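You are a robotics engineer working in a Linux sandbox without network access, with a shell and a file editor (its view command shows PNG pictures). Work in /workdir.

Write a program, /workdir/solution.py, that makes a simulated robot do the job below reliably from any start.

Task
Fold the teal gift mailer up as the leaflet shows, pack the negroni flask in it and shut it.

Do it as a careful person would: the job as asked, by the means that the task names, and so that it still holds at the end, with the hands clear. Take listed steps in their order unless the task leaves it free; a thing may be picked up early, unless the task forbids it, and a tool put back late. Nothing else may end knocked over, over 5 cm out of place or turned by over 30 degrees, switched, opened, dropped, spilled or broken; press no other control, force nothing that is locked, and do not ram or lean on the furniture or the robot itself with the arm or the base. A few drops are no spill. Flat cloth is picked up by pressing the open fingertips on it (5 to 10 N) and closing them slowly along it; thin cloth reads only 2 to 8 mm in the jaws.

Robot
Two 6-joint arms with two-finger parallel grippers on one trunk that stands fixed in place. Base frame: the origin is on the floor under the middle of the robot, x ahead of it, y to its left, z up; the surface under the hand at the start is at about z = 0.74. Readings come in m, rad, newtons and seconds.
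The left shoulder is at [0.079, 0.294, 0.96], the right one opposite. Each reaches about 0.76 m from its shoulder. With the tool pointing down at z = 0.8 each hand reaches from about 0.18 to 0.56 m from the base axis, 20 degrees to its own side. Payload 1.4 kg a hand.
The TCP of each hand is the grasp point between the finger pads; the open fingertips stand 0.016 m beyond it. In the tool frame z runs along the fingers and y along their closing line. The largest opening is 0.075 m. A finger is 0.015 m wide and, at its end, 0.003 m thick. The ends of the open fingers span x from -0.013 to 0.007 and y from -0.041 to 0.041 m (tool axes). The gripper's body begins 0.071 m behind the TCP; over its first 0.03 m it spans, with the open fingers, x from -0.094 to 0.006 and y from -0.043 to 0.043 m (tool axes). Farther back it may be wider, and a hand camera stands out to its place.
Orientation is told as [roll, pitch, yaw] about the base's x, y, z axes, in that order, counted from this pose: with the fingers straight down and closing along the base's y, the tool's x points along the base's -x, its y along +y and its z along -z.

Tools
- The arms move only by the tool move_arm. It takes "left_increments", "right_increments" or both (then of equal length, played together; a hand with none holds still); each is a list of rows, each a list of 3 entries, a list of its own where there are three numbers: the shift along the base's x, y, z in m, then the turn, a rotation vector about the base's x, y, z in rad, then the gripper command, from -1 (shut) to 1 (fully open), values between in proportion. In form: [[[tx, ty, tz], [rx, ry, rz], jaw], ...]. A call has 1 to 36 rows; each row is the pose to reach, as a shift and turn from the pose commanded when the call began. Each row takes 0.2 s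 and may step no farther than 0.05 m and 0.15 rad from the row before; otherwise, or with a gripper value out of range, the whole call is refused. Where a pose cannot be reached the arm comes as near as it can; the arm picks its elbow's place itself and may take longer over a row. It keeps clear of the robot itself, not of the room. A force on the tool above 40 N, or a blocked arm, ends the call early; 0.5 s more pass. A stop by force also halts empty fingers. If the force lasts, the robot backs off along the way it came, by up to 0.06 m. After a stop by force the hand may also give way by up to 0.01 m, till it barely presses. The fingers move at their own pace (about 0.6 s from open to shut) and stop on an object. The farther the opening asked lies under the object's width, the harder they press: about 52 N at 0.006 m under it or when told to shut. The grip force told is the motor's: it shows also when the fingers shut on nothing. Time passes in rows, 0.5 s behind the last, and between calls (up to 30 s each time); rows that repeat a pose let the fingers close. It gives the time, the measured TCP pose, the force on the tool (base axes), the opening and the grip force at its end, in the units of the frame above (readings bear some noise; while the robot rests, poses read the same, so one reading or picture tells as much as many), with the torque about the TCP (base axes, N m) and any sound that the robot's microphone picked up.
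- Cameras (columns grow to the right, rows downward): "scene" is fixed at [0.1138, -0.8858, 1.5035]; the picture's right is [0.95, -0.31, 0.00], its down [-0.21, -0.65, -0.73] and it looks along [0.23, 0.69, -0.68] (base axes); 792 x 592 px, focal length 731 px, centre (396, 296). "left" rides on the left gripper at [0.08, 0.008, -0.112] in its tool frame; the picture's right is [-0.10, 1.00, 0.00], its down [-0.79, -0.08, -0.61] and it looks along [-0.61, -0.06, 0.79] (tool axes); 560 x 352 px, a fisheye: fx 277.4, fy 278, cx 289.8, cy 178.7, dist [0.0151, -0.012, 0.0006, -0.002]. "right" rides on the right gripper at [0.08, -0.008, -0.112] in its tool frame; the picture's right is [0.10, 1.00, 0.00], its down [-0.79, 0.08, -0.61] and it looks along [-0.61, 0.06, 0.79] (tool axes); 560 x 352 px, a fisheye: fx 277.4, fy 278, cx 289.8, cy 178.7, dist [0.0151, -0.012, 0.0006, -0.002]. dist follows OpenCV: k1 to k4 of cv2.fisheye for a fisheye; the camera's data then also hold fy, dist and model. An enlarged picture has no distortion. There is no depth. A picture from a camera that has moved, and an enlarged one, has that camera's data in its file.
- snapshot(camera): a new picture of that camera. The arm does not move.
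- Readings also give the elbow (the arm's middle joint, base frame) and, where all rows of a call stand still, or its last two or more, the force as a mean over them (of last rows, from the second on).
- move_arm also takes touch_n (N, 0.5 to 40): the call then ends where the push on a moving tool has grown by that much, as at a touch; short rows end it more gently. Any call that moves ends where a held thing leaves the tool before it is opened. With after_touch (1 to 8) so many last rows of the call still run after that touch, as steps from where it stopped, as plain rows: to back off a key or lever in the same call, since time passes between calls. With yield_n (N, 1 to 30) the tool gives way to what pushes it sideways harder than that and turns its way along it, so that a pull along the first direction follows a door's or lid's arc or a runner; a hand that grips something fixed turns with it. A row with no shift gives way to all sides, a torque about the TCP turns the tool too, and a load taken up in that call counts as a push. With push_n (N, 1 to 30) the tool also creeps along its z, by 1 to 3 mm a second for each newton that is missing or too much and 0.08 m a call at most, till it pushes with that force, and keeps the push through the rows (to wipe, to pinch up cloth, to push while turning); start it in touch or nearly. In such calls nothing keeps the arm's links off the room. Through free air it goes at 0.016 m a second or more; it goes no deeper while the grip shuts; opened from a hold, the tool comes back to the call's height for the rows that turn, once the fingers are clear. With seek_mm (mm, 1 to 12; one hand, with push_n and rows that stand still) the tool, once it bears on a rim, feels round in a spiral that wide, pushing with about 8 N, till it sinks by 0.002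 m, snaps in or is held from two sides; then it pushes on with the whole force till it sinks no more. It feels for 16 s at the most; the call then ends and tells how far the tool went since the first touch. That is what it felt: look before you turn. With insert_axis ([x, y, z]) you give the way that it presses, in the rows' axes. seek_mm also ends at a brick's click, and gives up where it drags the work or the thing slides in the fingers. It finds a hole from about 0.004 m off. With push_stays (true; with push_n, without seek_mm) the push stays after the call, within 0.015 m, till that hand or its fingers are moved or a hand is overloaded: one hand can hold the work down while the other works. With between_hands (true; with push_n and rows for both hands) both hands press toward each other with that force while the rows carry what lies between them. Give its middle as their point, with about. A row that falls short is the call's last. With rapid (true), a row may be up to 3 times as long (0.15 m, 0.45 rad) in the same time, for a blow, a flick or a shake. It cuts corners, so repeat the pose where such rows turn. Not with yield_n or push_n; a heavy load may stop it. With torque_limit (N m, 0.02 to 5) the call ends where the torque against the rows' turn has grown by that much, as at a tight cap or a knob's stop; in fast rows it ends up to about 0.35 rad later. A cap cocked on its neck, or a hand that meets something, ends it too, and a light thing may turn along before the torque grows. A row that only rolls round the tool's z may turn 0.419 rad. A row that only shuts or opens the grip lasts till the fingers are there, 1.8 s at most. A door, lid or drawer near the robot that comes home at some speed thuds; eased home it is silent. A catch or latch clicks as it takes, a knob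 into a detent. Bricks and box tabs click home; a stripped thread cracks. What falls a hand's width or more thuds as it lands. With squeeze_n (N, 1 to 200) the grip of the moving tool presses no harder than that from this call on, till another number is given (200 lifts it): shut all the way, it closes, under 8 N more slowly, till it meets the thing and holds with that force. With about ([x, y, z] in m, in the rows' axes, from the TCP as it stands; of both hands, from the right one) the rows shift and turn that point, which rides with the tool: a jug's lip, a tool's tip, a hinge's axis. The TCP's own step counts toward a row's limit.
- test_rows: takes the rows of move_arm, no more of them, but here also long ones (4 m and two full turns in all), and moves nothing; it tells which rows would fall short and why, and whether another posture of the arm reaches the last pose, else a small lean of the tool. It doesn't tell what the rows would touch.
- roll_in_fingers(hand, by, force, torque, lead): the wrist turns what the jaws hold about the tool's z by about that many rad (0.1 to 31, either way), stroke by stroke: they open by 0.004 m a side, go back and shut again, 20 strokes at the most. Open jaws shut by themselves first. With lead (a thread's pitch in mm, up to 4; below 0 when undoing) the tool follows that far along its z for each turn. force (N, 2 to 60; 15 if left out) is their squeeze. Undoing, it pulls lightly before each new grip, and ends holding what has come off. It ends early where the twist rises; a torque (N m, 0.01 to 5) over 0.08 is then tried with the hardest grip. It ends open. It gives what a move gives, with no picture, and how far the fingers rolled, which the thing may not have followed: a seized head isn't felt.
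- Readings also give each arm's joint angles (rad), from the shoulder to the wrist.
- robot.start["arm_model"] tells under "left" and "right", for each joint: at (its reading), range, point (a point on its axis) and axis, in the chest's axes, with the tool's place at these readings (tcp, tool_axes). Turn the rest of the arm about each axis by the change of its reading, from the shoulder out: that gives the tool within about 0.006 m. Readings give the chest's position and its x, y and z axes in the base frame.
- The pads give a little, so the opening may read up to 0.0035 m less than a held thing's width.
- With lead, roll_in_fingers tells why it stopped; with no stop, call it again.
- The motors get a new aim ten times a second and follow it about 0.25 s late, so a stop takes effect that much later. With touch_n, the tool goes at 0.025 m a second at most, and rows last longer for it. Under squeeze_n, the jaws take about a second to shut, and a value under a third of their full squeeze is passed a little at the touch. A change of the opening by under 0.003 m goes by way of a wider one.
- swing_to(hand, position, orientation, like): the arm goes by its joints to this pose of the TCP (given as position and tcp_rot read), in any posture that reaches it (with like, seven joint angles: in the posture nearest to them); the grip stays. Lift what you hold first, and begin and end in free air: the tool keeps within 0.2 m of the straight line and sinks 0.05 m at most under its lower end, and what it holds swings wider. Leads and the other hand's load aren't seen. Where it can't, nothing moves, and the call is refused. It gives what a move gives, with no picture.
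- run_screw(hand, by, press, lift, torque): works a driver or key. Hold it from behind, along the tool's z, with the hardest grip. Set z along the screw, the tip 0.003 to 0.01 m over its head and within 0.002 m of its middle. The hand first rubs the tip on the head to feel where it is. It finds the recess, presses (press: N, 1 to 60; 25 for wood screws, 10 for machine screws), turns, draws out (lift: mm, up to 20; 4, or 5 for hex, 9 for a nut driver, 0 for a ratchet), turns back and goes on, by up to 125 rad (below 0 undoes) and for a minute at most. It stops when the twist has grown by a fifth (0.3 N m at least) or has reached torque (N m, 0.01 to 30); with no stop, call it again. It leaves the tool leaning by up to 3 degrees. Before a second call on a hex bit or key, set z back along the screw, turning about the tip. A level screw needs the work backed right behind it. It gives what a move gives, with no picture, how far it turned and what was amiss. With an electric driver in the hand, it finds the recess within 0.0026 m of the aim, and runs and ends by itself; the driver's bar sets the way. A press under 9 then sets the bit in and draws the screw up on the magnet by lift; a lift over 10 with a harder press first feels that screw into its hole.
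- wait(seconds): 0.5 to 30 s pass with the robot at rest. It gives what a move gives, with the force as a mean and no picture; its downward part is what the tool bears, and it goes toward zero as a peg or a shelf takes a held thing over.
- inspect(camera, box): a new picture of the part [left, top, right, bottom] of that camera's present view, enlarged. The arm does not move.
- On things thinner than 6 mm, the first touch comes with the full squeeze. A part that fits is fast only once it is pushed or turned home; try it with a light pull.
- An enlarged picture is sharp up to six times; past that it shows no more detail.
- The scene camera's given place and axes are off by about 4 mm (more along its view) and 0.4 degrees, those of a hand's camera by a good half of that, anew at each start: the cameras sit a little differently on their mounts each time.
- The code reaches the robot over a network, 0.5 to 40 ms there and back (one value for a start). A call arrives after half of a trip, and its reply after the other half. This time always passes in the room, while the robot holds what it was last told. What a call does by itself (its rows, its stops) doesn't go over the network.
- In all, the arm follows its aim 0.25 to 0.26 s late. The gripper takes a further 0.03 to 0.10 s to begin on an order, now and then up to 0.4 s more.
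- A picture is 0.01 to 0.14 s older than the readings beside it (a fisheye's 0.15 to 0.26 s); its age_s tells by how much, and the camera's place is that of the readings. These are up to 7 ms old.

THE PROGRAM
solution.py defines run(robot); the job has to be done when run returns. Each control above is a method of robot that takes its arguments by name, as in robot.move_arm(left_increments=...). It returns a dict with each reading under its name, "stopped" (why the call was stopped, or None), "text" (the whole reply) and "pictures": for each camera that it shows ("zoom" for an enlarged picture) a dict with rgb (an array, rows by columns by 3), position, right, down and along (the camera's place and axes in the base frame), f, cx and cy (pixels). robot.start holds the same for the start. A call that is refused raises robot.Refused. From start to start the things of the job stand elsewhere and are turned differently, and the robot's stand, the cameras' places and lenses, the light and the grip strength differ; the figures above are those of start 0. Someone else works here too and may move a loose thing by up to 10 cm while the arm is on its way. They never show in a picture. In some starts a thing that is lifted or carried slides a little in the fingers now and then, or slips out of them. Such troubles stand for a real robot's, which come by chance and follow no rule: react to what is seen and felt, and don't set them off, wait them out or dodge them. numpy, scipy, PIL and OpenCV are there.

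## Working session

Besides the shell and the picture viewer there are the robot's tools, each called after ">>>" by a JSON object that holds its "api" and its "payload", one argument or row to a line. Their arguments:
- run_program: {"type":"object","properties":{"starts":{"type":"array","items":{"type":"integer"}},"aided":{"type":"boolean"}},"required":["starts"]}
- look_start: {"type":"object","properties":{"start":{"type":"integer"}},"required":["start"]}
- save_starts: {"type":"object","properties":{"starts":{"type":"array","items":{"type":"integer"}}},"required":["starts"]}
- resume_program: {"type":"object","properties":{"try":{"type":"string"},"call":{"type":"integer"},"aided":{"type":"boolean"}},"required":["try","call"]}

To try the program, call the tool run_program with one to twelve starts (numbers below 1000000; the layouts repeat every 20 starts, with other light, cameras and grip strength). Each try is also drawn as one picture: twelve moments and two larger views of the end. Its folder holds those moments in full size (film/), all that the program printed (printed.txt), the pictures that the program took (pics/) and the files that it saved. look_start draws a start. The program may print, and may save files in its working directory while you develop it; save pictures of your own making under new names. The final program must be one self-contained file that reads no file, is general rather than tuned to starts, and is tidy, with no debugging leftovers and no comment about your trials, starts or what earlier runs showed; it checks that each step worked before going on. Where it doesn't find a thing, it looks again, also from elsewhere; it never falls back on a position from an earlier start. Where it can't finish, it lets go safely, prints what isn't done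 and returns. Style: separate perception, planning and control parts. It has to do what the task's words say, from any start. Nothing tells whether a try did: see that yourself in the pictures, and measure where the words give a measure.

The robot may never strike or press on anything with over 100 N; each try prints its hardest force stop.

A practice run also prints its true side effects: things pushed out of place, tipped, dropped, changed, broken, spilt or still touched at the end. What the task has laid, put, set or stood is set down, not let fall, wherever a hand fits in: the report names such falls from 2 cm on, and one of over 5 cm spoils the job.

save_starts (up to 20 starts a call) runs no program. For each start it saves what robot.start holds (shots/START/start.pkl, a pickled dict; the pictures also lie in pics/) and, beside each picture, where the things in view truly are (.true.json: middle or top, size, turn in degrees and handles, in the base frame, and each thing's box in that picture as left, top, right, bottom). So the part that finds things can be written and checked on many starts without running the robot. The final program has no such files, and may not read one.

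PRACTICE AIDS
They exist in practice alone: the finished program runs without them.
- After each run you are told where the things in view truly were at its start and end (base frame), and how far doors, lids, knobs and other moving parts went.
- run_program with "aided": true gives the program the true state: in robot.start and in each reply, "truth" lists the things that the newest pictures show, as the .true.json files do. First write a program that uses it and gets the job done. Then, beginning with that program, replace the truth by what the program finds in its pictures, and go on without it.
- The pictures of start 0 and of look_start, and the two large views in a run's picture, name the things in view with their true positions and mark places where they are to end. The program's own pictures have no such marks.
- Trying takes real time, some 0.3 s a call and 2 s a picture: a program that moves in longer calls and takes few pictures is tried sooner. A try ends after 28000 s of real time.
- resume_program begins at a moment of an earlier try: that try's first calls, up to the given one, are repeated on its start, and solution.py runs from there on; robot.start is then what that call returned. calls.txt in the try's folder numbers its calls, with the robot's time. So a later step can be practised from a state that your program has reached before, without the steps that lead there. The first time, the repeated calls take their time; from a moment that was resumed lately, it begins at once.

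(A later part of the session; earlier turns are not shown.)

```bash
cd /workdir && sed -n '/step 2/,$p' runs/076_start0/dev.txt | cut -c1-220 | head -50; echo; sed -n '/step 2/,$p' runs/076_start3/dev.txt | grep '^##' | cut -c1-200
```

```text
#### step 2 pull the blank into reach t=28 real=62
25 swing  l[-4,139,137] e[-1,-1,2] F[-1,1,-2] o74.5 r[16,138,134] e[-0,-1,-1] F[-1,-0,1] o75.0 |  (290,-26,-4.0) 
## 27 fit (283,-24,-3.9)  a=0.89 0s
##   true (-7,2,0.1) 
28 drag_blank>swing>swing  l[26,71,49] e[-2,-1,-2] F[-3,2,1] o0.0 r[35,71,53] e[3,-1,2] F[-3,-2,1] o0.0 |  (290,-26,-4.0) 
29 drag_blank  l[25,73,15] e[-2,1,-1] F[-1,0,1] o0.0 r[30,72,16] e[-3,0,0] F[1,-1,2] o0.0 |  (290,-26,-4.0) 
30 drag_blank>feel_down  l[27,71,10] e[-0,-1,-1] F[0,-1,2] o0.0 r[32,73,11] e[-1,1,-0] F[-1,1,0] o0.0 |  (290,-26,-4.0) 
31 drag_blank>feel_down  l[27,71,7] e[-1,-1,-2] F[-1,1,1] o0.0 r[33,72,8] e[0,-0,-0] F[1,-0,2] o0.0 |  (290,-26,-4.0) 
32 drag_blank>feel_down  l[28,71,7] e[0,-1,1] F[-1,2,2] o0.0 r[33,71,5] e[0,-0,-1] F[-2,-1,1] o0.0 |  (290,-26,-4.0) 
33 drag_blank>feel_down  l[28,72,2] e[0,-0,-2] F[-0,-0,2] o0.0 r[32,72,3] e[-0,-0,-1] F[-0,0,1] o0.0 |  (290,-26,-4.0) 
34 drag_blank>feel_down  l[27,71,1] e[-0,-1,0] F[-3,4,6] o0.0 r[32,72,2] e[-0,-0,1] F[-0,-2,8] o0.0 |  (290,-26,-4.0) 
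35 drag_blank>bear  l[27,71,0] e[-1,1,-1] F[1,1,15] o0.0 r[31,72,1] e[-1,0,-1] F[-0,-2,16] o0.0 |  (290,-26,-4.0) 
36 drag_blank  l[24,102,1] e[1,-8,0] F[1,-6,4] o0.0 r[27,49,1] e[-6,15,0] F[-1,-8,17] o0.0 |  (287,-6,-4.0) 
37 drag_blank  l[17,147,-2] e[-0,-1,-3] F[2,-4,3] o0.0 r[24,7,1] e[-8,11,0] F[-1,-8,19] o0.0 |  (285,32,-3.0) 
38 drag_blank  l[45,155,-2] e[-23,4,0] F[-10,0,8] o0.0 r[69,-2,1] e[-13,6,-0] F[-6,-2,11] o0.0 |  (315,38,2.0) 
39 drag_blank  l[102,159,-1] e[-16,5,0] F[-8,2,11] o0.0 r[120,-5,0] e[-12,6,-1] F[-6,-2,10] o0.0 |  (364,41,-1.0) 
40 drag_blank>bear  l[100,159,-1] e[-2,0,1] F[-2,-0,5] o0.0 r[118,-6,1] e[-2,-1,1] F[-3,-1,7] o0.0 |  (364,41,-1.0) 
41 drag_blank  l[101,157,50] e[1,-2,0] F[1,-0,-2] o0.0 r[117,-7,49] e[-1,-0,-2] F[0,0,-3] o0.0 |  (364,41,-1.0) 
42 swing  l[-78,140,136] e[2,0,1] F[3,-1,0] o74.5 r[-81,140,133] e[-1,-0,-2] F[3,1,0] o74.8 |  (364,41,-1.0) 
## 44 fit (358,43,-0.7)  a=0.87 0s
##   true (-6,2,0.3) 
45 drag_blank>swing>swing  l[-20,72,51] e[1,-0,0] F[-1,1,0] o0.0 r[-18,71,51] e[1,-1,0] F[-4,-2,1] o0.0 |  (364,41,-1.0) 
46 drag_blank  l[-22,74,15] e[-1,2,-1] F[-1,0,1] o0.0 r[-22,72,16] e[-2,0,0] F[1,-1,2] o0.0 |  (364,41,-1.0) 
47 drag_blank>feel_down  l[-21,73,10] e[-0,1,-1] F[0,0,1] o0.0 r[-19,71,11] e[1,-1,0] F[-1,-0,1] o0.0 |  (364,41,-1.0) 
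48 drag_blank>feel_down  l[-21,73,8] e[-0,1,-1] F[-2,2,1] o0.0 r[-20,71,8] e[-0,-1,-0] F[-2,-2,0] o0.0 |  (364,41,-1.0) 
49 drag_blank>feel_down  l[-20,71,7] e[0,-1,1] F[1,1,2] o0.0 r[-18,71,6] e[1,-1,-0] F[-0,1,2] o0.0 |  (364,41,-1.0) 
50 drag_blank>feel_down  l[-20,71,3] e[1,-1,-0] F[-2,1,1] o0.0 r[-19,72,3] e[0,-0,-0] F[-0,-0,3] o0.0 |  (364,41,-1.0) 
51 drag_blank>feel_down  l[-21,71,1] e[-1,-1,0] F[2,1,6] o0.0 r[-19,72,2] e[1,0,1] F[-0,-1,8] o0.0 |  (364,41,-1.0) 
52 drag_blank>bear  l[-21,72,-0] e[-0,1,-1] F[-1,2,16] o0.0 r[-20,72,1] e[-1,-0,-1] F[2,-0,16] o0.0 |  (364,41,-1.0) 
53 drag_blank  l[-20,75,1] e[1,-4,1] F[2,-3,9] o0.0 r[-21,70,1] e[-2,5,0] F[-0,-7,15] o0.0 |  (364,41,-1.0) 
54 drag_blank  l[6,79,1] e[-15,-0,0] F[-7,1,11] o0.0 r[4,72,1] e[-19,7,-0] F[-7,-1,13] o0.0 |  (383,43,-1.0) 
55 drag_blank>bear  l[4,77,1] e[-2,-2,0] F[0,0,9] o0.0 r[2,71,1] e[-2,-1,1] F[-1,-2,8] o0.0 |  (384,43,-1.0) 
56 drag_blank  l[5,76,52] e[1,-2,0] F[0,1,-2] o0.0 r[2,70,49] e[-1,-1,-2] F[1,0,-2] o0.0 |  (384,43,-1.0) 
57 swing  l[-80,140,136] e[-0,0,1] F[3,-1,-0] o74.8 r[-80,139,134] e[-0,-1,-1] F[4,2,0] o75.0 |  (384,43,-1.0) 
## 59 fit (378,44,-1.4)  a=0.86 0s
##   true (-6,1,-0.4) 
60 drag_blank>swing>swing  l[-21,72,50] e[-0,-0,-1] F[-3,2,1] o0.0 r[-18,71,49] e[1,-1,-2] F[-2,-3,1] o0.0 |  (384,43,-1.0) 
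61 drag_blank  l[-25,73,16] e[-4,1,-0] F[0,1,2] o0.0 r[-21,72,15] e[-2,0,-1] F[-0,-0,2] o0.0 |  (384,43,-1.0) 
62 drag_blank>feel_down  l[-21,72,11] e[-1,0,0] F[-3,1,0] o0.0 r[-20,72,10] e[-0,-0,-1] F[-0,-0,3] o0.0 |  (384,43,-1.0) 
63 drag_blank>feel_down  l[-22,73,8] e[-1,1,-0] F[-1,0,2] o0.0 r[-19,72,8] e[0,-0,-1] F[-3,-1,2] o0.0 |  (384,43,-1.0) 
64 drag_blank>feel_down  l[-22,72,6] e[-1,0,0] F[-5,0,2] o0.0 r[-19,72,5] e[-0,-0,-1] F[0,0,0] o0.0 |  (384,43,-1.0) 
65 drag_blank>feel_down  l[-22,73,3] e[-1,1,-1] F[-0,-0,2] o0.0 r[-19,71,3] e[-0,-1,-0] F[-1,0,2] o0.0 |  (384,43,-1.0) 
66 drag_blank>feel_down  l[-21,73,2] e[-1,1,1] F[-4,3,3] o0.0 r[-19,72,2] e[-0,-0,1] F[0,-1,7] o0.0 |  (384,43,-1.0) 
67 drag_blank>feel_down  l[-22,72,1] e[-1,0,2] F[3,-0,11] o0.0 |  (384,43,-1.0) 
68 drag_blank>bear  l[-23,73,-0] e[-0,1,-1] F[-0,2,17] o0.0 r[-20,72,1] e[-1,0,-1] F[1,-0,13] o0.0 |  (384,43,-1.0) 
69 drag_blank  l[-22,75,1] e[1,-2,1] F[2,-2,11] o0.0 r[-20,70,1] e[-3,3,0] F[-1,-5,14] o0.0 |  (384,43,-1.0) 
70 drag_blank  l[-8,78,1] e[-8,0,1] F[-6,-0,9] o0.0 r[-8,73,1] e[-13,6,-0] F[-6,-1,10] o0.0 |  (391,44,-2.0) 
71 drag_blank>bear  l[-9,77,1] e[-1,-1,0] F[-1,-0,4] o0.0 r[-10,72,1] e[-2,-1,1] F[-3,-1,6] o0.0 |  (392,44,-2.0) 
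72 drag_blank  l[-7,78,52] e[3,0,1] F[0,-1,-2] o0.0 r[-10,72,50] e[-0,1,-2] F[0,1,-2] o0.0 |  (392,44,-2.0) 
73 swing  l[-81,140,136] e[-1,-0,1] F[3,-0,-0] o74.8 r[-81,141,134] e[-1,1,-1] F[2,1,-1] o74.5 |  (392,44,-2.0) 

#### step 2 pull the blank into reach t=53 real=114
## 49 fit (435,-4,36.6)  a=0.89 0s
##   true (4,7,-0.4) 
## 67 fit (408,43,20.7)  a=0.86 0s
##   true (4,8,-0.3) 
## 83 fit (404,51,15.1)  a=0.82 0s
##   true (4,8,0.1) 
## 98 fit (404,53,13.7)  a=0.77 0s
##   true (4,8,-0.3) 
## 114 fit (404,53,13.5)  a=0.80 0s
##   true (4,8,-0.5) 
## FAIL 126 bring_blank the blank does not follow the fingers
#### STOPPED 2 pull the blank into reach the blank does not follow the fingers
```

```bash
cd /workdir && cat src/50_plan.py
```

```text
# =============================================================================
# Planning
#
# Aims are laid out in the mailer's frame, in mm and degrees, with v counted
# toward the side of the hand that does the work.
# =============================================================================

class Aim:
    """A fingertip pose, the jaws' opening and the force to bear on the work there.

    The trim is added to the joints' command to make up for a load that was felt.
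    """

    def __init__(self, tip, opening=0.0, force=(0, 0, 0), joints=None, trim=0.0):
        self.tip, self.opening, self.joints, self.trim = tip, opening, joints, trim
        self.force = np.array(force, float)

    def moved(self, frame):
        return Aim(frame @ self.tip, self.opening, frame[:3, :3] @ self.force)

    def pressing(self, newtons):
        return Aim(self.tip, self.opening, (0, 0, -newtons))


def attitude(side, yaw=0.0, back=0.0, out=0.0):
    """A hand's axes, mirrored for the two sides.

    At yaw 0 the jaws close along v and the fingers' slanted edge faces the lid;
    yaw turns that edge toward the other hand. The wrist then leans toward the
    lid (back) and toward the hand's own side (out).
    """
    return rotv((-side * out * DEG, back * DEG, 0)) @ rotv((0, 0, -side * yaw * DEG)) @ DOWN


def aim(side, u, v, z, lean=(0, 0, 0), opening=0, force=(0, 0, 0)):
    return Aim(pose(attitude(side, *lean), np.array([u, side * v, z]) * MM), opening * MM,
               np.array(force) * (1, side, 1))


def unit(degrees):
    return np.array([np.cos(degrees * DEG), np.sin(degrees * DEG)])


def leeway(arm, aims):
    """The least room that the joints keep along a run of aims in the base frame."""
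    joints, least = None, np.inf
    for a, b in zip(aims[:1] + aims, aims):
        for part in (0.25, 0.5, 0.75, 1):
            joints = arm.solve(blend(a.tip, b.tip, part), joints)
            least = min(least, arm.room(joints))
            if least < 0:
                return least
    return least


# Where the arms have the best reach for each kind of work: (x, y, yaw) of the mailer.
FLAT_PLACE = np.array([0.40, 0.05, 0])
WALL_PLACE = np.array([0.378, 0.05, 0])
EAR_PLACE = {LEFT: np.array([0.37, 0.05, 0]), RIGHT: np.array([0.375, 0.10, -18 * DEG])}
ROLL_PLACE = {LEFT: np.array([0.37, 0.05, 0]), RIGHT: np.array([0.365, 0.11, -5 * DEG])}
LID_PLACE = np.array([0.38, 0.07, 0])
# What blank and hands sweep over meanwhile, in mm.
SWEPT = np.float32([(150, -300), (150, 370), (380, 382), (475, 350), (485, 285), (560, 285), (610, 200),
                    (685, 150), (685, -300)])
TOWARD = {"front": -1, "back": 1}


def lookout(side, high=False):
    return aim(side, -85, 140, 200, (0, -18, 10), 75) if high else aim(side, -80, 140, 135, (0, -10, 10), 75)


def aside(side):
    return aim(side, -70, 255, 150, (0, -10, 10), 75)


def calibration_aims(side):
    return [aim(side, *spot, lean, 75) for spot, lean in (
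        ((40, 110, 140), (0, 0, 10)), ((40, 110, 120), (70, 0, 20)), ((-20, 115, 130), (130, -10, 15)),
        ((50, 80, 80), (20, 15, 35)), ((70, 90, 90), (-40, 0, 10)), ((20, 115, 90), (40, -25, 10)))]


def over_floor(side, u, v, lean):
    """The way of a hand that comes to press on the floor of the mailer."""
    return [aim(side, np.clip(u, -25, 15), v + 30, 90, lean), aim(side, u, v, 12, lean)]


def plan_drag(start, end):
    """Where on the flat blank the two fingertips go, and the frames through which they slide it.

    It goes sideways first, then away from the robot; the hands keep off the trunk and the leaflet.
    """
    def touches(u, v):
        turn = pose(rotv((0, 0, -(start[2] + end[2]) / 2)), (u * MM, v * MM, 0))
        return {s: aim(s, 0, 72, 16, (0, -3, 10)).moved(turn) for s in SIDES}

    def merit(spots):
        spots = np.array([spots[s].tip[:3, 3] for s in SIDES])
        on_card = all(any(cv2.pointPolygonTest(np.float32(panel.outline / MM), tuple(spot[:2] / MM), True) > 7
                          for panel in PANELS.values()) for spot in spots)
        x, y, _ = np.vstack([apply(on_table(place), spots) for place in (start, end)]).T
        return on_card, min(x.min() - 0.28, y.min() + 0.22, 0.49 - x.max(), 0.03) - 0.1 * abs(spots[:, 1].mean())

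    frames = [on_table(start)]
    for goal in (on_table((min(start[0], end[0]), *end[1:])), on_table(end)):
        move = gap(goal, frames[-1])
        count = int(np.linalg.norm(move[:3]) / 0.05 + abs(move[5]) / 0.4 + 0.9)
        frames += [blend(frames[-1], goal, (i + 1) / count) for i in range(count)]
    return max((touches(u, v) for u in range(-20, 111, 10) for v in (0, 50)), key=merit), frames


def pad_at(side, u, v, z, back=0, force=(0, 0, 0)):
    """Half-open jaws with the outer pad's edge at v and its lowest corner at z."""
    goal = aim(side, u, v, z, (0, back, 12), 30, force)
    turn = goal.tip[:3, :3]
    lowest = min((turn @ (x, side * y, 0))[2] for x in (-5, 4) for y in (15, 17))
    return goal.moved(shift(*-np.r_[(turn @ (0, side * 15, 0))[:2], lowest] * MM))


def pry_ear(wall):
    """Aims of a pad that pushes on the end of a flat ear and so levers it up."""
    def at(angle, beyond, z, newtons=0):
        v, height = (90, z) + (51 + beyond) * unit(angle)
        return pad_at(LEFT, TOWARD[wall] * 76, v, height, 0, (0, *-newtons * unit(angle)))
    return at


def side_wall_point(outer, bend, along, z=1.3):
    """(v, z) on an inner wall; bend is its angle to the outer wall."""
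    return (93.2, z) + 55.1 * unit(outer) + 6.9 * unit(outer + bend / 2) + along * unit(outer + bend)


def pry_side(side):
    """Aims of a pad that pushes on the end of a flat inner wall and so levers it up."""
    def at(bend, beyond, z, newtons=0):
        outer = min(bend / 10, 4)
        return pad_at(side, -2, *side_wall_point(outer, bend, 54.6 + beyond, z), -8 - bend / 7,
                      (0, *-newtons * unit(outer + bend)))
    return at


def under_ear(wall, reach, angle):
    return aim(LEFT, TOWARD[wall] * 76, *((79.4, 10.6) + reach * unit(angle)), (0, 0, 45), 30)


def fork_ear(wall, angle, ear, slant, reach, height, opening, above=0):
    """Jaws astride a wall's left ear, slanted in the ear's plane toward the wall's top."""
    frame = panel_frames({wall: angle, (wall + " ear", LEFT): ear})[wall + " ear", LEFT]
    along, closing = -np.r_[unit(slant)[::-1] * (TOWARD[wall], 1), 0], np.array([0, 0, -1.0])
    spot = np.array([TOWARD[wall] * (54 + height), 90 + reach, 1.3 + above]) * MM
    return Aim(frame @ pose(np.c_[cross(closing, along), closing, along], spot), opening * MM)


class WallStroke:
    """Raising a wall by its left ear.

    Each key holds the wall's angle, the ear's, the fingers' slant, and the shift
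    and turn of the mailer from its place that keep the wrist within its range.
    """

    GRIP = {"front": (14, 27), "back": (20, 25)}
    RISE = {"front": [(0, 50, 20, 22, 0), (50, 42, 20, 14, 0), (95, 10, 20, 2, 0), (95, 5, 68, -10, 0),
                      (130, 0, 68, -25, 0)],
            "back": [(0, 48, 10, -10, 0), (50, 42, 10, -20, 0), (92, 12, 22, -8, -3), (100, 5, 38, -3, -5),
                     (125, 0, 38, 7, -5), (158, 0, 38, 17, -14)]}
    EASE = {"front": [(95, 0, 68, -10, 0), (72, 0, 68, 0, 0)],
            "back": [(120, 0, 38, 7, -5), (86, 0, 38, -3, 0)]}
    HOLD = {"front": (-30, 30, (90, 0, 25)), "back": (24, 20, (90, -17, 22))}

    def __init__(self, wall, mailer, place):
        self.wall, self.mailer, self.place = wall, mailer, place

    def fork(self):
        """From under the raised ear to astride it."""
        _, ear, slant = self.RISE[self.wall][0][:3]
        return ([under_ear(self.wall, *key) for key in ((43, 5), (43, 14), (43, 26), (42, 38), (41, 47))]
                + [fork_ear(self.wall, 0, *key, 24, 9) for key in (
                    (50, 3, 30, 24), (ear, slant / 2, 24, 26), (ear, slant, *self.GRIP[self.wall]))])

    def clamp(self):
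        return fork_ear(self.wall, *self.RISE[self.wall][0][:3], *self.GRIP[self.wall], 0)

    def at(self, angle, ear, slant, ahead, turn, opening=0, off=0):
        corner = shift(TOWARD[self.wall] * 0.054, 0.1, 0)
        goal = on_table(self.place + (ahead * MM, 0, 0)) @ corner @ delta(np.r_[[0] * 5, turn * DEG]) @ inv(corner)
        grip = self.GRIP[self.wall] + 12 * unit(self.RISE[self.wall][0][2]) + (off - 12) * unit(slant)
        fork = fork_ear(self.wall, angle, ear, slant, *grip, opening).moved(
            inv(self.mailer.frame) @ blend(self.mailer.frame, goal, min(angle / 60, 1)))
        lowest = min(apply(frame, solid.corners)[:, 2].min()
                     for name, (solid, frame) in hand_solids(fork.tip, fork.opening).items() if name[-1] != 0)
        return fork.moved(shift(0, 0, max(0, 0.013 - lowest)))

    def through(self, keys):
        return [self.at(*key) for a, b in zip(keys, keys[1:]) for key in np.linspace(a, b, 5)[1:]]

    def rise(self):
        return self.through(self.RISE[self.wall])

    def ease(self):
        last = self.EASE[self.wall][-1]
        return (self.through(self.RISE[self.wall][-1:] + self.EASE[self.wall])
                + [self.at(*last, 26), self.at(*last, 26, 55)])


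def front_push(angle, height=42, before=3.5):
    """A fingertip on the outside of the front wall."""
    u, z = (54, 1.3) + height * unit(angle) + before * unit(angle - 90)
    return aim(LEFT, -u, 20, z, (90, np.interp(angle, (60, 110), (-22, -30)), 35))


def front_grip(angle, height, opening, lift=0):
    """Jaws astride the front wall."""
    u, z = (54, lift) + height * unit(angle)
    return aim(LEFT, -u, 28, z, (90, angle - 88, 10), opening)


def ear_ways(side, wall):
    """A fingertip's ways to an upright ear, round with it, and out again."""
    def at(angle, reach, z, lean):
        tilt = 0.17 if wall == "back" else 0.05
        v, inward = reach * unit(angle)
        return aim(side, TOWARD[wall] * (54 + z * tilt - inward), 90 + v, z + inward * tilt, lean)

    angles = (-8, 25, 55, 85, 108, 124, 128)
    if wall == "back":
        leans = [(15, 0, 57), (20, -15, 55), (45, -28, 47), (75, -28, 40)] + [(90, -25, 37)] * 3
        come = [aim(side, 0, 170, 90, (15, -10, 45)), aim(side, 70, 175, 45, (15, -5, 56)),
                at(-38, 42, 26, leans[0])]
        leave = [aim(side, 24, 85, 30, leans[-1]), aim(side, 20, 130, 35, (90, -15, 37))]
    else:
        leans = [(90, back, 35) for back in (-8, -8, -5, 0, 0, 0, 0)]
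        come = [aim(side, -85, 125, 85, (90, -5, 30)), at(-45, 42, 26, (90, -12, 35))]
        leave = [aim(side, -25, 85, 30, leans[-1]), aim(side, -20, 130, 35, leans[-1])]
    return (come, [at(angle, 32, 25, lean) for angle, lean in zip(angles, leans)],
            leave + [aim(side, -12, 135, 88, (90, -3, 30))])


def roll_push(side, outer, bend, along, out, opening=0):
    """The inner finger on the outside of an inner wall."""
    goal = aim(side, -18, *(side_wall_point(outer, bend, along) + 3 * unit(outer + bend - 90)),
               (0, -22, out), opening)
    return Aim(goal.tip @ shift(0, side * goal.opening / 2, 0), goal.opening)


def roll_ways(side):
    """A hand's ways to a half-raised side wall, up with it, and round with its inner part."""
    return [[roll_push(side, *key) for key in keys] for keys in (
        ((25, 25, 45, 35), (40, 25, 38, 35)),
        ((55, 35, 37, 32), (70, 45, 36, 25, 18), (86, 50, 36, 15, 36)),
        ((90, 80, 37, 6, 54), (90, 105, 39, 0, 58), (90, 130, 40, 0, 50), (90, 148, 40, 0, 38)))]


def reroll_ways(side, outer, bend):
    """The same for a side wall that has been rolled before and has sprung open."""
    outer = np.clip(outer, 30, 70)
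    out = min(90 - outer, 45)
    return [[roll_push(side, *key) for key in keys] for keys in (
        ((outer, bend - 75, 45, out, 60), (outer, bend - 25, 39, out, 66)),
        ((outer, 118, 39, out, 58), (74, 124, 39, 16, 48), (88, 128, 40, 2, 46)),
        ((90, 138, 40, 0, 42), (90, 148, 40, 0, 38)))]


def roll_pinch(side, z, opening):
    """Jaws astride a rolled side wall, the outer one close to it."""
    return aim(side, -18, min(89.8, 95.5 - opening / 2), z, (0, -22, 0), opening)


def back_prop(side, angle, opening, above=0):
    """Jaws astride a folded back ear, by which they set the back wall's angle."""
    u, z = (54 - 0.3 * above, 1.3 + above) + 34 * unit(angle) + 30 * unit(angle + 90)
    return aim(side, u, 91, z, (0, 55 - angle, 0), opening)


UPRIGHT = panel_frames({"back": 90})


def riding(panel, folds):
    """How a panel has moved from where it is when back wall, lid and flap stand upright."""
    return panel_frames(folds)[panel] @ inv(UPRIGHT[panel])


def wing_pinch(side, angle, opening, off=0, above=0):
    v, z = (114, 124 + above) + off * unit(40)
    return aim(side, 54, v, z, (90, 0, 50), opening).moved(
        riding(("wing", side), {"back": 87, "lid": 2, ("wing", side): angle}))


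def wing_stop(side, v=96.5, z=28):
    """A fingertip beside the mailer, which keeps it from turning with the far wing."""
    return aim(side, -42, v, z, (15, -10, 52))


def wing_turn(side, mailer, place, keys):
    """Both hands' ways through keys of (wing's angle, share of the mailer's turn against it)."""
    turned = place + (0.008, 0.015 * (side - 1), (4 - 12 * side) * DEG)
    ways = {side: [], -side: []}
    for angle, part in keys:
        frame = inv(mailer.frame) @ blend(mailer.frame, on_table(turned), part)
        ways[side].append(wing_pinch(side, angle, 0).moved(frame))
        ways[-side].append(wing_stop(-side).moved(frame))
    return ways


def pitched(pitch, out):
    """Axes of the left hand, closing across the lid's creases and pitched toward the front."""
    return rotv((0, -pitch * DEG, 0)) @ attitude(LEFT, 90, 0, out)


def flap_pinch(angle, pitch, opening, newtons=0, off=0, before=0, lid=-3):
    spot = np.r_[54 - before, (15, 196) + off * unit(60)] * MM
    spot = apply(riding("flap", {"back": 87, "lid": lid, "flap": angle}), spot)
    return Aim(pose(pitched(pitch, 30), spot), opening * MM, (0.2 * newtons, 0, -newtons))


def outside(panel, lid, flap, past):
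    """A point on the outside of lid or flap, so many mm past the crease between them."""
    return apply(riding(panel, {"back": 91, "lid": lid, "flap": flap}), np.array([55.3, -30, 160.8 + past]) * MM)


def astride_lid(rear, pitch, opening):
    """Open jaws whose rear finger touches the given point."""
    spot = rear + rotv((0, -pitch * DEG, 0)) @ (-opening / 2, 0, 0.003)
    return Aim(pose(pitched(pitch, 42), spot), opening)


def lid_push(lid, short, pitch, opening=72, off=0):
    """The rear finger on the lid, so many mm short of the flap."""
    clear = rotv((0, -lid * DEG, 0)) @ (off * MM, 0, 0)
    return astride_lid(outside("lid", lid, 0, -short) + clear, pitch, opening * MM)


def lid_corner(lid, flap, past=31):
    """One finger on the lid and one on the flap: between them they set both angles."""
    rear = outside("lid", lid, flap, -28)
    span = rear - outside("flap", lid, flap, past)
    return astride_lid(rear, np.arctan2(span[2], span[0]) / DEG, np.linalg.norm(span))


def flask_grips():
    """Hand poses across the flask's body, in its frame; the upright ones first."""
    leans = sorted(((pitch, roll) for pitch in (0, -10, 10, -20, 20, -30, -40) for roll in (0, -8, 8)),
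                   key=lambda lean: abs(lean[0]) + 4 * abs(lean[1]))
    return [pose(rotv((0, 0, yaw)) @ attitude(LEFT, 0, *lean), (0, 0, 0.006))
            for lean in leans for yaw in (0, np.pi)]


def flask_hover(grip):
    """Above a grip, from where the hand's camera sees the whole flask."""
    return Aim(shift(0, 0, 0.04) @ grip @ shift(0.035, 0, -0.06), FULL_OPENING)


def flask_room(flask, site, table):
    """How far a flask lies from the table's edges and from what is swept over."""
    outline = apply(flask, FLASK_OUTLINE)
    return min(table.within(outline) - 0.015,
               *(-MM * cv2.pointPolygonTest(SWEPT, tuple(point[:2] / MM), True) for point in outline - site))


def plan_site(table, shoulder):
    """A shift of all places of work that keeps the mailer on the table, and good spots for the flask."""
    floor = np.array([(u, v, 0) for u in (-0.04, 0.04) for v in (-0.047, 0.047)])
    spots = [on_table((x, y, yaw)) for x in np.arange(0.3, 0.65, 0.02) for y in np.arange(0.1, 0.46, 0.02)
             for yaw in np.arange(0, 360, 30) * DEG]
    spots = [spot for spot in spots if table.within(apply(spot, FLASK_OUTLINE)) > 0.015]

    def merit(spot, site):
        way = (spot[:3, 3] - shoulder)[:2]
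        strain = np.linalg.norm(way) + 0.2 * abs(way @ spot[:2, 1])
        return min(flask_room(spot, site, table), 0.022) - 0.02 * strain - 0.3 * max(strain - 0.56, 0)

    options = []
    for back in np.arange(0, 0.11, 0.02):
        site = np.array([0.25 * back, -back, 0])
        support = min(table.within(apply(on_table(place + site), floor))
                      for place in (*EAR_PLACE.values(), *ROLL_PLACE.values()))
        ranked = sorted(spots, key=lambda spot: -merit(spot, site))[:24]
        if ranked:
            options.append((min(support, 0.015) + merit(ranked[0], site) - 0.3 * back, site, ranked))
    if not options:
        raise Failed("there is no room on the table")
    return max(options, key=lambda option: option[0])[1:]


def grips_in_reach(arm, flask):
    for grip in flask_grips():
        take = flask @ grip
        if leeway(arm, [flask_hover(take), Aim(shift(0, 0, 0.04) @ take), Aim(take)]) > 0.1:
            yield grip, take


def plan_parking(arm, flask, spots):
    """A grip on the flask, and the hand's poses on the way to one of the spots."""
    for grip, take in grips_in_reach(arm, flask):
        for end in (spot @ grip for spot in spots):
            if leeway(arm, [flask_hover(end), Aim(shift(0, 0, 0.04) @ end), Aim(end), Aim(take)]) > 0.1:
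                return grip, [Aim(shift(0, 0, 0.014) @ tip) for tip in (take, end)]
    return None


def plan_packing(arm, flask, mailer):
    """A grip on the flask, and the hand's poses on the way into the mailer."""
    for grip, take in grips_in_reach(arm, flask):
        cap_left = np.sign(grip[0, 0])
        middle = -cap_left * (FLASK_FOOT + FLASK_CAP) / 2 / MM
        way = [Aim(shift(0, 0, 0.014) @ take)]
        for u, v, z, yaw, back in ((-25, 205, 14, 15, -3), (-25, 185, 72, 5, -7), (-10, middle, 72, 0, -7),
                                   (-3, middle, 28, 0, -7), (-1, middle, 16, 0, -7)):
            turn = rotv((0, back * DEG, 0)) @ rotv((0, 0, (90 * cap_left + yaw) * DEG))
            way.append(Aim(mailer.frame @ pose(turn, np.array([u, v, z]) * MM) @ grip))
        if abs(grip[2, 1]) < 0.01 and leeway(arm, way) > 0.1:
            return grip, way
    return None


def plan_coaxing(arm, flask):
    """A fingertip above a flask that cannot be gripped where it lies, and the shift that draws it nearer."""
    way = (flask[:3, 3] - arm.points[0]) * (1, 1, 0)
    distance = np.linalg.norm(way)
    frame = on_table((*flask[:2, 3], np.arctan2(way[1], way[0])))
    over = aim(LEFT, 0, 0, 42, (0, np.interp(distance, (0.42, 0.65), (0, -50)), 0)).moved(frame)
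    return over, way / distance * np.clip(0.36 - distance, -0.06, 0.06)
```

```bash
cd /workdir && sed -n '/step 2/,$p' runs/076_start3/dev.txt | grep -v feel_down | cut -c1-200 | head -24; echo; sed -n '/step 4/,$p' runs/076_start2/dev.txt | grep -v feel_down | cut -c1-230 | head -90
```

```text
#### step 2 pull the blank into reach t=53 real=114
47 swing  l[20,160,134] e[1,0,-1] F[1,0,-3] o74.6 r[-146,64,134] e[1,-1,-1] F[-2,-1,-0] o75.0 |  (431,-11,37.0) 
## 49 fit (435,-4,36.6)  a=0.89 0s
##   true (4,7,-0.4) 
50 drag_blank>swing>swing  l[3,68,51] e[0,-1,0] F[-3,2,1] o0.0 r[-43,69,51] e[-0,0,0] F[-5,-2,-0] o0.0 |  (431,-11,37.0) 
51 drag_blank  l[1,70,17] e[-1,2,1] F[1,-0,1] o0.0 r[-46,67,16] e[-3,-1,0] F[-0,-0,1] o0.0 |  (431,-11,37.0) 
59 drag_blank>bear  l[2,69,1] e[-0,1,-1] F[2,1,12] o0.0 r[-44,68,-2] e[-1,1,-1] F[4,-0,17] o0.0 |  (431,-11,37.0) 
60 drag_blank  l[15,84,1] e[-4,-3,-0] F[2,-5,10] o0.0 r[-51,47,-1] e[4,10,1] F[6,-6,18] o0.0 |  (425,-1,33.0) 
61 drag_blank  l[29,103,1] e[-4,-1,-0] F[-2,-3,11] o0.0 r[-55,15,-1] e[9,13,0] F[5,-7,19] o0.0 |  (416,16,28.0) 
62 drag_blank  l[42,121,1] e[-5,3,0] F[-3,-3,11] o0.0 r[-62,-24,0] e[9,11,1] F[7,-7,17] o0.0 |  (404,35,21.0) 
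63 drag_blank>bear  l[41,121,2] e[-1,-1,1] F[-2,-0,6] o0.0 r[-60,-22,2] e[2,2,1] F[1,1,6] o0.0 |  (404,35,21.0) 
64 drag_blank  l[40,120,50] e[-0,-0,-1] F[0,-1,-2] o0.0 r[-58,-21,52] e[2,0,0] F[0,0,-2] o0.0 |  (404,35,21.0) 
65 swing  l[-79,139,136] e[1,-1,1] F[3,-2,0] o74.7 r[-82,140,135] e[-2,0,-0] F[1,1,-1] o74.8 |  (404,35,21.0) 
## 67 fit (408,43,20.7)  a=0.86 0s
##   true (4,8,-0.3) 
68 drag_blank>swing>swing  l[-7,69,51] e[1,-2,0] F[-3,2,1] o0.0 r[-34,72,52] e[-1,1,1] F[-5,-2,1] o0.0 |  (404,35,21.0) 
69 drag_blank  l[-9,71,18] e[-2,0,2] F[0,0,1] o0.0 r[-33,70,15] e[-0,-0,-1] F[0,-0,0] o0.0 |  (404,35,21.0) 
76 drag_blank>bear  l[-8,72,1] e[-0,1,-0] F[-0,0,11] o0.0 r[-32,71,-1] e[-1,0,-1] F[2,1,15] o0.0 |  (404,35,21.0) 
77 drag_blank  l[-2,76,1] e[-5,-0,0] F[-6,-2,8] o0.0 r[-38,64,-0] e[9,5,0] F[7,-4,15] o0.0 |  (403,37,20.0) 
78 drag_blank  l[5,81,1] e[-8,3,-0] F[-5,-1,9] o0.0 r[-48,52,0] e[13,7,1] F[6,-4,14] o0.0 |  (400,43,16.0) 
79 drag_blank>bear  l[4,80,2] e[-2,-1,1] F[2,-0,7] o0.0 r[-44,53,1] e[3,1,1] F[-2,-2,6] o0.0 |  (400,43,15.0) 
80 drag_blank  l[4,82,49] e[0,1,-2] F[-0,-1,-3] o0.0 r[-42,52,52] e[2,-1,0] F[0,-1,-2] o0.0 |  (400,43,15.0) 
81 swing  l[-78,140,134] e[2,-0,-1] F[3,-2,0] o75.0 r[-81,141,134] e[-1,1,-1] F[3,2,-0] o75.0 |  (400,43,15.0) 
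## 83 fit (404,51,15.1)  a=0.82 0s

#### step 4 raise the front wall t=102 real=231
98 travel  l[-76,137,48] e[0,0,-1] F[-2,0,0] o29.9 r[-33,33,12] e[-3,3,0] F[-2,-3,2] o0.0 |  (378,37,-4.0) 
101 hold>bear  r[-31,31,4] e[-1,1,-3] F[-2,-4,27] o0.0 |  (378,37,-4.0) 
102 pry  l[-81,132,5] e[-5,2,6] F[0,5,27] o29.9 |  (378,37,-4.0) 
103 pry  l[-79,123,7] e[-3,0,3] F[3,9,4] o31.0 |  (378,37,-4.0) 
104 pry  l[-79,116,33] e[-3,3,-2] F[1,9,2] o30.6 | Lfear=32 (378,37,-4.0) 
106 raise_wall  l[-76,129,44] e[-0,-2,1] F[3,-1,-1] o29.9 | Lfear=13 (378,37,-4.0) 
107 raise_wall  l[-79,139,15] e[-3,2,-0] F[-1,4,4] o29.9 |  (378,37,-4.0) 
108 raise_wall  l[-91,94,14] e[-10,2,-3] F[1,0,-2] o24.1 | Lfear=41 (378,37,-4.0) 
109 raise_wall  l[-85,98,12] e[-4,-1,-0] F[-3,3,7] o2.2 | Lfear=49 (378,37,-4.0) 
110 lift  r[-27,28,82] e[3,-2,0] F[-0,0,-1] o0.0 |  (378,36,-4.0) 
111 swing>swing  r[-72,256,151] e[-2,1,1] F[4,0,-1] o74.9 |  (378,36,-5.0) 
113 raise_wall  l[-78,107,20] e[7,-7,3] F[-2,-1,2] o2.2 | Lfear=3.0 front=128 (353,46,3.0) 
115 raise_wall  l[-93,135,70] e[2,0,1] F[-1,-1,-1] o25.9 | Lfear=11 front=74 (351,44,-3.0) 
116 travel  l[-49,204,109] e[1,-1,-1] F[-2,0,-0] o25.9 |  (351,44,-3.0) 
117 survey>swing>swing  l[-78,140,136] e[2,0,1] F[3,-1,1] o74.5 r[-80,139,135] e[0,-1,-0] F[-3,-2,0] o74.9 |  (351,44,-3.0) 
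## 119 fit (362,47,-3.2) front=72 Lfear=12 a=0.82 1s
##   true (11,3,-0.2) 
== checkpoint 119
#### step 5 crease the front wall t=152 real=320
120 carry>swing>swing  l[-82,29,78] e[-1,1,-3] F[1,0,2] o35.6 r[-72,254,149] e[-2,-1,-1] F[3,1,0] o74.9 |  (351,44,-3.0) 
121 carry  l[-63,27,21] e[-1,-1,-2] F[0,-3,4] o2.2 |  (349,44,-2.0) 
122 carry  l[-79,25,80] e[1,-3,-1] F[0,0,-2] o30.2 |  (366,44,1.0) 
123 carry>survey>swing>swing  l[-80,140,136] e[0,0,1] F[-0,0,-2] o74.9 r[-79,140,135] e[1,0,0] F[-1,-2,1] o74.9 |  (366,44,1.0) 
## 125 fit (377,48,1.0) front=71 Lfear=10 a=0.88 1s
##   true (11,4,-0.0) 
126 travel  l[-71,119,94] e[-1,-1,-1] F[-0,-1,2] o0.0 r[38,-4,13] e[0,1,1] F[-4,-3,1] o0.0 |  (366,44,1.0) 
129 hold>bear  r[37,-5,5] e[-2,1,-3] F[0,-6,19] o0.0 |  (366,45,1.0) 
130 travel  l[-90,24,29] e[-6,4,-5] F[2,0,2] o0.0 |  (366,45,1.0) 
131 push  l[-64,16,46] e[2,-4,4] F[-1,-0,-4] o0.0 | front=82 (366,45,1.0) 
132 push  l[-56,18,40] e[-6,-2,-3] F[-4,1,3] o0.0 | front=93 (366,45,1.0) 
133 push  l[-48,21,33] e[-12,1,-7] F[-10,1,6] o0.0 | front=108 (366,45,1.0) 
134 push  l[-35,22,26] e[-11,2,-5] F[-16,4,9] o0.0 | front=137 Lfear=-3.2 Rfear=-3.9 (367,46,1.0) 
  !! 135 move_arm ['stopped in row 1 (right hand): the force on the tool passed its limit at 40 N (the readings are from after the stop); the commanded pose is now the measured one']
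## FAIL 135 crease_front>push an arm was stopped on its way
135 push  l[-29,21,26] e[0,0,0] F[-3,1,1] o0.0 | front=134 Rfear=-1.8 (376,45,1.0) 
136 retreat  l[-51,45,102] e[0,-3,2] F[-0,-1,-3] o11.9 | front=77 (384,48,-1.0) 
137 retreat  r[65,10,116] e[15,-11,16] F[1,1,-2] o11.9 |  (385,50,-2.0) 
138 survey>swing>swing  l[-82,141,133] e[-2,1,-2] F[-3,0,-2] o74.9 r[-67,131,152] e[13,-9,17] F[3,2,0] o74.9 |  (385,50,-2.0) 
## 140 fit (396,54,-1.5) front=74 Lfear=-3.3 a=0.89 2s
##   true (11,4,0.5) 
141 carry>swing>swing  l[-80,27,81] e[-3,-1,-1] F[-2,3,0] o36.0 r[-60,245,166] e[10,-10,16] F[2,1,-0] o74.9 |  (385,50,-2.0) 
142 carry  l[-63,27,20] e[-2,-1,-3] F[1,-2,2] o2.2 |  (382,49,-1.0) 
143 carry  l[-80,27,80] e[-0,-1,-1] F[2,-1,-1] o30.2 | front=75 (363,49,1.0) 
144 carry>survey>swing>swing  l[-81,140,136] e[-1,0,1] F[1,-1,-1] o74.9 r[-66,131,150] e[14,-9,15] F[-2,-3,-2] o74.9 |  (363,49,1.0) 
## 146 fit (373,53,0.8) front=73 a=0.88 1s
##   true (10,4,-0.2) 
147 travel  l[-73,120,93] e[-3,0,-2] F[0,-0,2] o0.0 r[51,-11,29] e[13,-6,17] F[-5,-3,1] o0.0 |  (363,49,1.0) 
149 hold>bear  r[47,-2,18] e[-2,8,-5] F[-0,-0,2] o0.0 |  (363,49,1.0) 
150 travel  l[-91,25,28] e[-7,5,-6] F[-1,1,0] o0.0 |  (363,49,1.0) 
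151 push  l[-64,15,45] e[2,-5,3] F[-0,0,-2] o0.0 |  (367,49,1.0) 
152 push  l[-51,20,43] e[-1,-0,-1] F[-2,0,1] o0.0 |  (380,50,0.0) 
153 push  l[-35,21,40] e[1,1,0] F[-2,1,2] o0.0 |  (395,50,-1.0) 
154 push  l[-23,19,32] e[1,-1,1] F[-2,1,2] o0.0 |  (405,49,-1.0) 
155 push  l[-19,20,21] e[-2,0,-1] F[-2,0,2] o0.0 |  (406,48,-1.0) 
156 push  l[-14,18,21] e[1,-2,2] F[-2,1,2] o0.0 |  (411,47,-1.0) 
158 crease_front  l[-74,108,98] e[1,-2,3] F[-0,0,-2] o0.0 |  (411,47,-1.0) 
159 lift  r[66,-17,120] e[17,-7,12] F[1,1,-2] o0.0 |  (411,47,-1.0) 
160 survey>swing>swing  l[-82,141,134] e[-2,1,-1] F[-3,0,-2] o74.9 r[-66,132,150] e[14,-8,15] F[4,2,0] o74.9 |  (411,47,-1.0) 
## 162 fit (422,52,-1.3) front=73 Lfear=-3.7 Rfear=-3.2 a=0.90 2s
##   true (11,5,-0.3) front=76
163 carry>swing>swing  l[-79,28,81] e[-1,-0,-0] F[-2,2,1] o36.0 r[-57,247,166] e[13,-8,16] F[-0,1,-2] o74.9 |  (411,47,-1.0) 
164 carry  l[-61,26,22] e[-0,-2,-1] F[-3,1,2] o2.2 |  (410,47,-1.0) 
165 carry  l[-81,26,80] e[-0,-2,-0] F[1,1,-1] o30.2 |  (369,51,1.0) 
166 carry>survey>swing>swing  l[-81,141,135] e[-1,1,0] F[1,-1,-2] o74.5 r[-67,133,148] e[13,-7,13] F[-1,-1,0] o74.9 |  (369,51,1.0) 
## 168 fit (379,55,1.3) front=72 a=0.88 1s
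##   true (10,4,0.3) 
169 travel  l[-73,120,93] e[-3,-0,-2] F[1,-0,1] o0.0 r[54,-8,28] e[16,-3,16] F[-4,-2,0] o0.0 |  (369,51,1.0) 
171 hold>bear  r[50,3,14] e[-2,10,-8] F[-1,-0,1] o0.0 |  (369,51,1.0) 
172 travel  l[-91,25,28] e[-7,5,-6] F[1,0,2] o0.0 |  (369,51,1.0) 
173 push  l[-63,14,45] e[3,-6,3] F[-0,0,-2] o0.0 |  (375,49,2.0) 
174 push  l[-51,19,42] e[-1,-1,-1] F[-2,1,2] o0.0 |  (386,51,0.0) 
175 push  l[-36,20,39] e[-0,0,-1] F[-2,1,2] o0.0 |  (400,51,0.0) 
176 push  l[-25,21,32] e[-1,1,1] F[-2,1,2] o0.0 |  (410,51,-1.0) 
177 push  l[-18,21,23] e[-0,1,2] F[-2,1,2] o0.0 |  (414,50,-1.0) 
178 push  l[-15,19,20] e[0,-1,1] F[-1,1,2] o0.0 |  (416,50,-1.0) 
180 crease_front  l[-71,107,97] e[4,-3,2] F[-0,-1,-3] o0.0 |  (416,50,-1.0) 
181 lift  r[69,-12,118] e[17,-5,11] F[1,0,-1] o0.0 |  (416,50,-1.0) 
182 survey>swing>swing  l[-82,140,134] e[-2,0,-1] F[-2,1,-0] o74.9 r[-67,133,147] e[13,-7,12] F[3,2,-0] o74.9 |  (416,50,-1.0) 
## 184 fit (427,55,-0.6) front=72 a=0.91 2s
##   true (11,5,0.4) front=75
185 carry>swing>swing  l[-81,28,80] e[-1,0,-1] F[-2,3,1] o36.0 r[-59,248,163] e[11,-7,13] F[0,1,-2] o74.9 |  (416,50,-1.0) 
186 carry  l[-61,25,24] e[0,-3,1] F[-3,1,2] o2.2 |  (416,50,0.0) 
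187 carry  l[-80,25,81] e[0,-3,1] F[-0,1,-2] o30.2 |  (370,50,1.0) 
188 carry>survey>swing>swing  l[-80,139,135] e[0,-1,0] F[3,-2,0] o74.9 r[-68,134,148] e[12,-6,13] F[1,-1,0] o74.9 |  (370,50,1.0) 
## 190 fit (380,55,1.3) front=71 a=0.87 1s
##   true (10,5,0.3) 
191 travel  l[-72,120,93] e[-2,-0,-2] F[1,-1,-0] o0.0 r[54,-8,25] e[16,-3,13] F[-4,-3,1] o0.0 |  (370,50,1.0) 
193 hold>bear  r[51,4,11] e[-2,12,-8] F[-1,-1,2] o0.0 |  (370,50,1.0) 
194 travel  l[-90,24,28] e[-6,4,-6] F[0,0,1] o0.0 |  (370,50,1.0) 
```

```bash
cd /workdir && sed -n '/step 5/,$p' runs/076_start10/dev.txt | grep -v feel_down | cut -c1-200 | sed -n '8,40p'; echo; sed -n '/step 1/,$p' runs/076_start7/dev.txt | grep -v feel_down | cut -c1-200 | head -24; echo;  sed -n '/step 1/,$p' runs/076_start19/dev.txt | cut -c1-200 | head -24
```

```text
117 travel  l[-70,120,96] e[0,-0,1] F[-1,-1,1] o0.0 r[41,-5,11] e[3,0,-1] F[-4,-3,1] o0.0 |  (376,43,0.0) 
120 hold>bear  r[36,-5,3] e[-3,1,-3] F[4,-5,21] o0.0 |  (376,43,0.0) 
121 travel  l[-88,24,29] e[-4,4,-5] F[-1,2,1] o0.0 |  (376,43,0.0) 
122 push  l[-66,17,43] e[0,-3,1] F[-1,-0,-3] o0.0 | front=78 (376,43,0.0) 
123 push  l[-55,18,41] e[-4,-2,-2] F[-2,1,2] o0.0 | front=94 (376,43,0.0) 
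124 push  l[-43,20,36] e[-7,-0,-4] F[-9,1,5] o0.0 | front=114 (376,43,0.0) 
125 push  l[-30,20,28] e[-6,-0,-3] F[-11,3,8] o0.0 | front=138 Lfear=-6.0 Rfear=-6.0 (376,43,0.0) 
  !! 126 move_arm ['stopped in row 1 (left hand): the force on the tool passed its limit at 42 N (the readings are from after the stop); the commanded pose is now the measured one']
## FAIL 126 crease_front>push an arm was stopped on its way
126 push  l[-23,18,25] e[0,0,0] F[-2,-0,2] o0.0 | front=145 Lfear=-28 Rfear=-27 (381,43,1.0) 
127 retreat  l[-45,44,101] e[1,-2,1] F[-1,-1,-2] o12.0 | front=79 Lfear=-3.6 Rfear=-11 (388,48,-3.0) 
128 retreat  r[71,9,118] e[20,-13,18] F[1,0,-3] o12.0 |  (390,49,-3.0) 
129 survey>swing>swing  l[-81,142,132] e[-1,2,-3] F[-2,0,-2] o74.5 r[-63,128,152] e[17,-12,17] F[3,1,1] o74.8 |  (390,49,-3.0) 
## 131 fit (394,54,-2.9) front=77 Rfear=-11 a=0.89 2s
##   true (4,5,0.1) 
132 carry>swing>swing  l[-73,28,82] e[-0,0,-1] F[2,-1,0] o35.6 r[-57,244,168] e[13,-11,18] F[3,2,0] o74.8 |  (390,49,-3.0) 
133 carry  l[-60,30,20] e[-0,2,-3] F[-1,2,3] o2.2 |  (388,49,-3.0) 
134 carry  l[-80,28,80] e[0,0,-1] F[1,0,-2] o30.2 | front=76 (371,48,0.0) 
135 carry>survey>swing>swing  l[-83,142,133] e[-3,2,-2] F[1,-1,-2] o74.8 r[-62,129,153] e[18,-11,18] F[-3,-3,-0] o74.8 |  (371,48,0.0) 
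## 137 fit (374,52,0.2) front=74 Lfear=-3.6 Rfear=-10 a=0.88 1s
##   true (3,4,0.2) 
138 travel  l[-70,121,95] e[0,1,0] F[-1,-1,2] o0.0 r[56,-16,32] e[18,-11,20] F[-4,-4,1] o0.0 |  (371,48,0.0) 
140 hold>bear  r[47,-7,20] e[-6,7,-6] F[2,1,-1] o0.0 |  (371,48,0.0) 
141 travel  l[-89,27,28] e[-5,7,-5] F[-0,1,3] o0.0 |  (371,48,0.0) 
142 push  l[-65,16,43] e[1,-4,2] F[-2,1,1] o0.0 |  (375,47,1.0) 
143 push  l[-51,20,43] e[-1,0,-1] F[-2,1,2] o0.0 |  (388,48,-1.0) 
144 push  l[-36,19,40] e[0,-1,1] F[-1,1,2] o0.0 |  (402,47,-2.0) 
145 push  l[-23,20,32] e[1,0,1] F[-2,1,2] o0.0 |  (413,47,-2.0) 
146 push  l[-17,20,22] e[0,-0,1] F[-2,1,2] o0.0 | front=77 (416,46,-3.0) 
147 push  l[-16,19,19] e[-0,-1,0] F[-1,1,3] o0.0 |  (417,46,-3.0) 
149 crease_front  l[-72,110,96] e[3,-0,1] F[-1,-1,-1] o0.0 |  (418,46,-3.0) 
150 lift  r[75,-25,130] e[22,-11,20] F[-1,1,-2] o0.0 |  (418,46,-3.0) 
151 survey>swing>swing  l[-82,141,133] e[-2,1,-2] F[-2,1,-0] o75.0 r[-63,130,151] e[17,-10,16] F[3,1,0] o74.8 |  (418,46,-3.0) 

#### step 1 move the flask aside t=9 real=27
10 take_flask>swing  l[188,173,104] e[-0,-1,-2] F[3,-0,-1] o75.0 |  (293,15,47.0) 
## flask 1 (285,307,42.3)
12 take_flask>swing  l[182,193,106] e[-1,-0,-0] F[2,-1,-1] o75.0 |  (293,15,47.0) 
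## flask 1 (285,307,42.3)
14 take_flask  l[219,192,44] e[2,2,3] F[-2,-0,-0] o75.0 |  (293,15,47.0) 
15 take_flask  l[213,192,16] e[-4,2,0] F[1,1,1] o75.0 |  (293,15,47.0) 
16 take_flask  l[217,193,5] e[-0,3,-1] F[-1,-1,2] o0.0 |  (293,15,47.0) 
## FAIL 16 park_flask>take_flask the fingers missed the flask
17 retreat  l[221,192,100] e[3,-0,0] F[-0,0,-2] o12.0 |  (293,15,47.0) 
18 retreat  r[-146,163,250] e[0,0,2] F[-1,1,-2] o75.0 |  (293,15,47.0) 
19 take_flask>seek_flask>swing  l[276,86,218] e[1,-1,3] F[-3,0,-2] o74.8 r[-129,165,197] e[1,-2,-3] F[-2,-1,-0] o75.0 |  (293,15,47.0) 
## flask 1 None
## flask 0 (235,359,44.1)
22 take_flask>swing  l[187,265,108] e[-1,1,2] F[2,-0,1] o74.8 |  (293,15,47.0) 
## flask 1 (217,367,43.8)
  !! 24 move_arm ["left hand out of reach, approached as far as the arm can: row 2 (row 2: the arm would meet the robot's body; short by 0.005 m and 0.017 rad)"]
## FAIL 24 park_flask>take_flask>swing an arm was stopped on its way
24 take_flask>swing  l[184,283,107] e[0,0,0] F[2,0,1] o74.8 |  (293,15,47.0) 
  !! 25 move_arm ["left hand out of reach, approached as far as the arm can: row 1 (row 1: the arm would meet the robot's body; short by 0.004 m and 0.017 rad)"]
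## FAIL 25 park_flask>retreat an arm was stopped on its way
25 retreat  l[184,283,107] e[0,0,0] F[2,1,0] o74.8 |  (293,15,47.0) 
26 retreat  l[187,280,136] e[4,-2,-1] F[0,1,-1] o74.8 |  (293,15,47.0) 
27 retreat  r[-143,158,245] e[2,-1,1] F[0,2,-3] o75.0 |  (293,15,47.0) 

#### step 1 move the flask aside t=10 real=29
10 take_flask>swing  l[144,292,75] e[0,3,5] F[-6,2,0] o75.1 |  (297,-99,-33.0) 
## flask 1 None
12 take_flask>seek_flask>swing  l[-124,372,212] e[0,0,-3] F[2,-1,1] o75.1 r[60,70,200] e[-0,1,0] F[-0,0,-0] o75.1 |  (297,-99,-33.0) 
## flask 1 None
## flask 0 None
15 take_flask>seek_flask>swing  l[10,306,214] e[-3,0,-1] F[-5,2,-2] o75.1 r[62,69,200] e[1,0,-0] F[-0,-0,2] o75.1 |  (297,-99,-33.0) 
## flask 1 (622,19,135.0)
18 take_flask>swing  l[139,287,70] e[-2,-0,1] F[0,0,1] o75.1 |  (297,-99,-33.0) 
## flask 1 None
20 take_flask>seek_flask>swing  l[-125,369,216] e[-0,-2,1] F[3,-0,1] o75.1 r[61,70,198] e[1,1,-2] F[-2,-1,-1] o75.1 |  (297,-99,-33.0) 
## flask 1 None
## flask 0 None
23 take_flask>seek_flask>swing  l[14,306,217] e[1,0,2] F[-4,3,-3] o75.1 r[61,69,200] e[1,0,-0] F[-0,-1,-2] o75.1 |  (297,-99,-33.0) 
## flask 1 (622,19,132.3)
26 take_flask>swing  l[142,292,71] e[0,2,2] F[-0,-0,1] o75.1 |  (297,-99,-33.0) 
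## flask 1 None
28 take_flask>seek_flask>swing  l[-124,374,214] e[1,2,-1] F[4,0,1] o75.1 r[61,70,200] e[-0,1,-0] F[2,-1,2] o75.1 |  (297,-99,-33.0) 
## flask 1 None
## flask 0 None
31 take_flask>seek_flask>swing  l[13,303,215] e[-0,-3,-0] F[-4,2,-1] o75.1 r[60,69,200] e[-1,-0,0] F[-2,-1,-0] o75.1 |  (297,-99,-33.0) 
## flask 1 (619,21,135.0)
34 take_flask>swing  l[136,288,72] e[-1,1,2] F[-3,1,1] o75.1 |  (297,-99,-33.0) 
## flask 1 None
```

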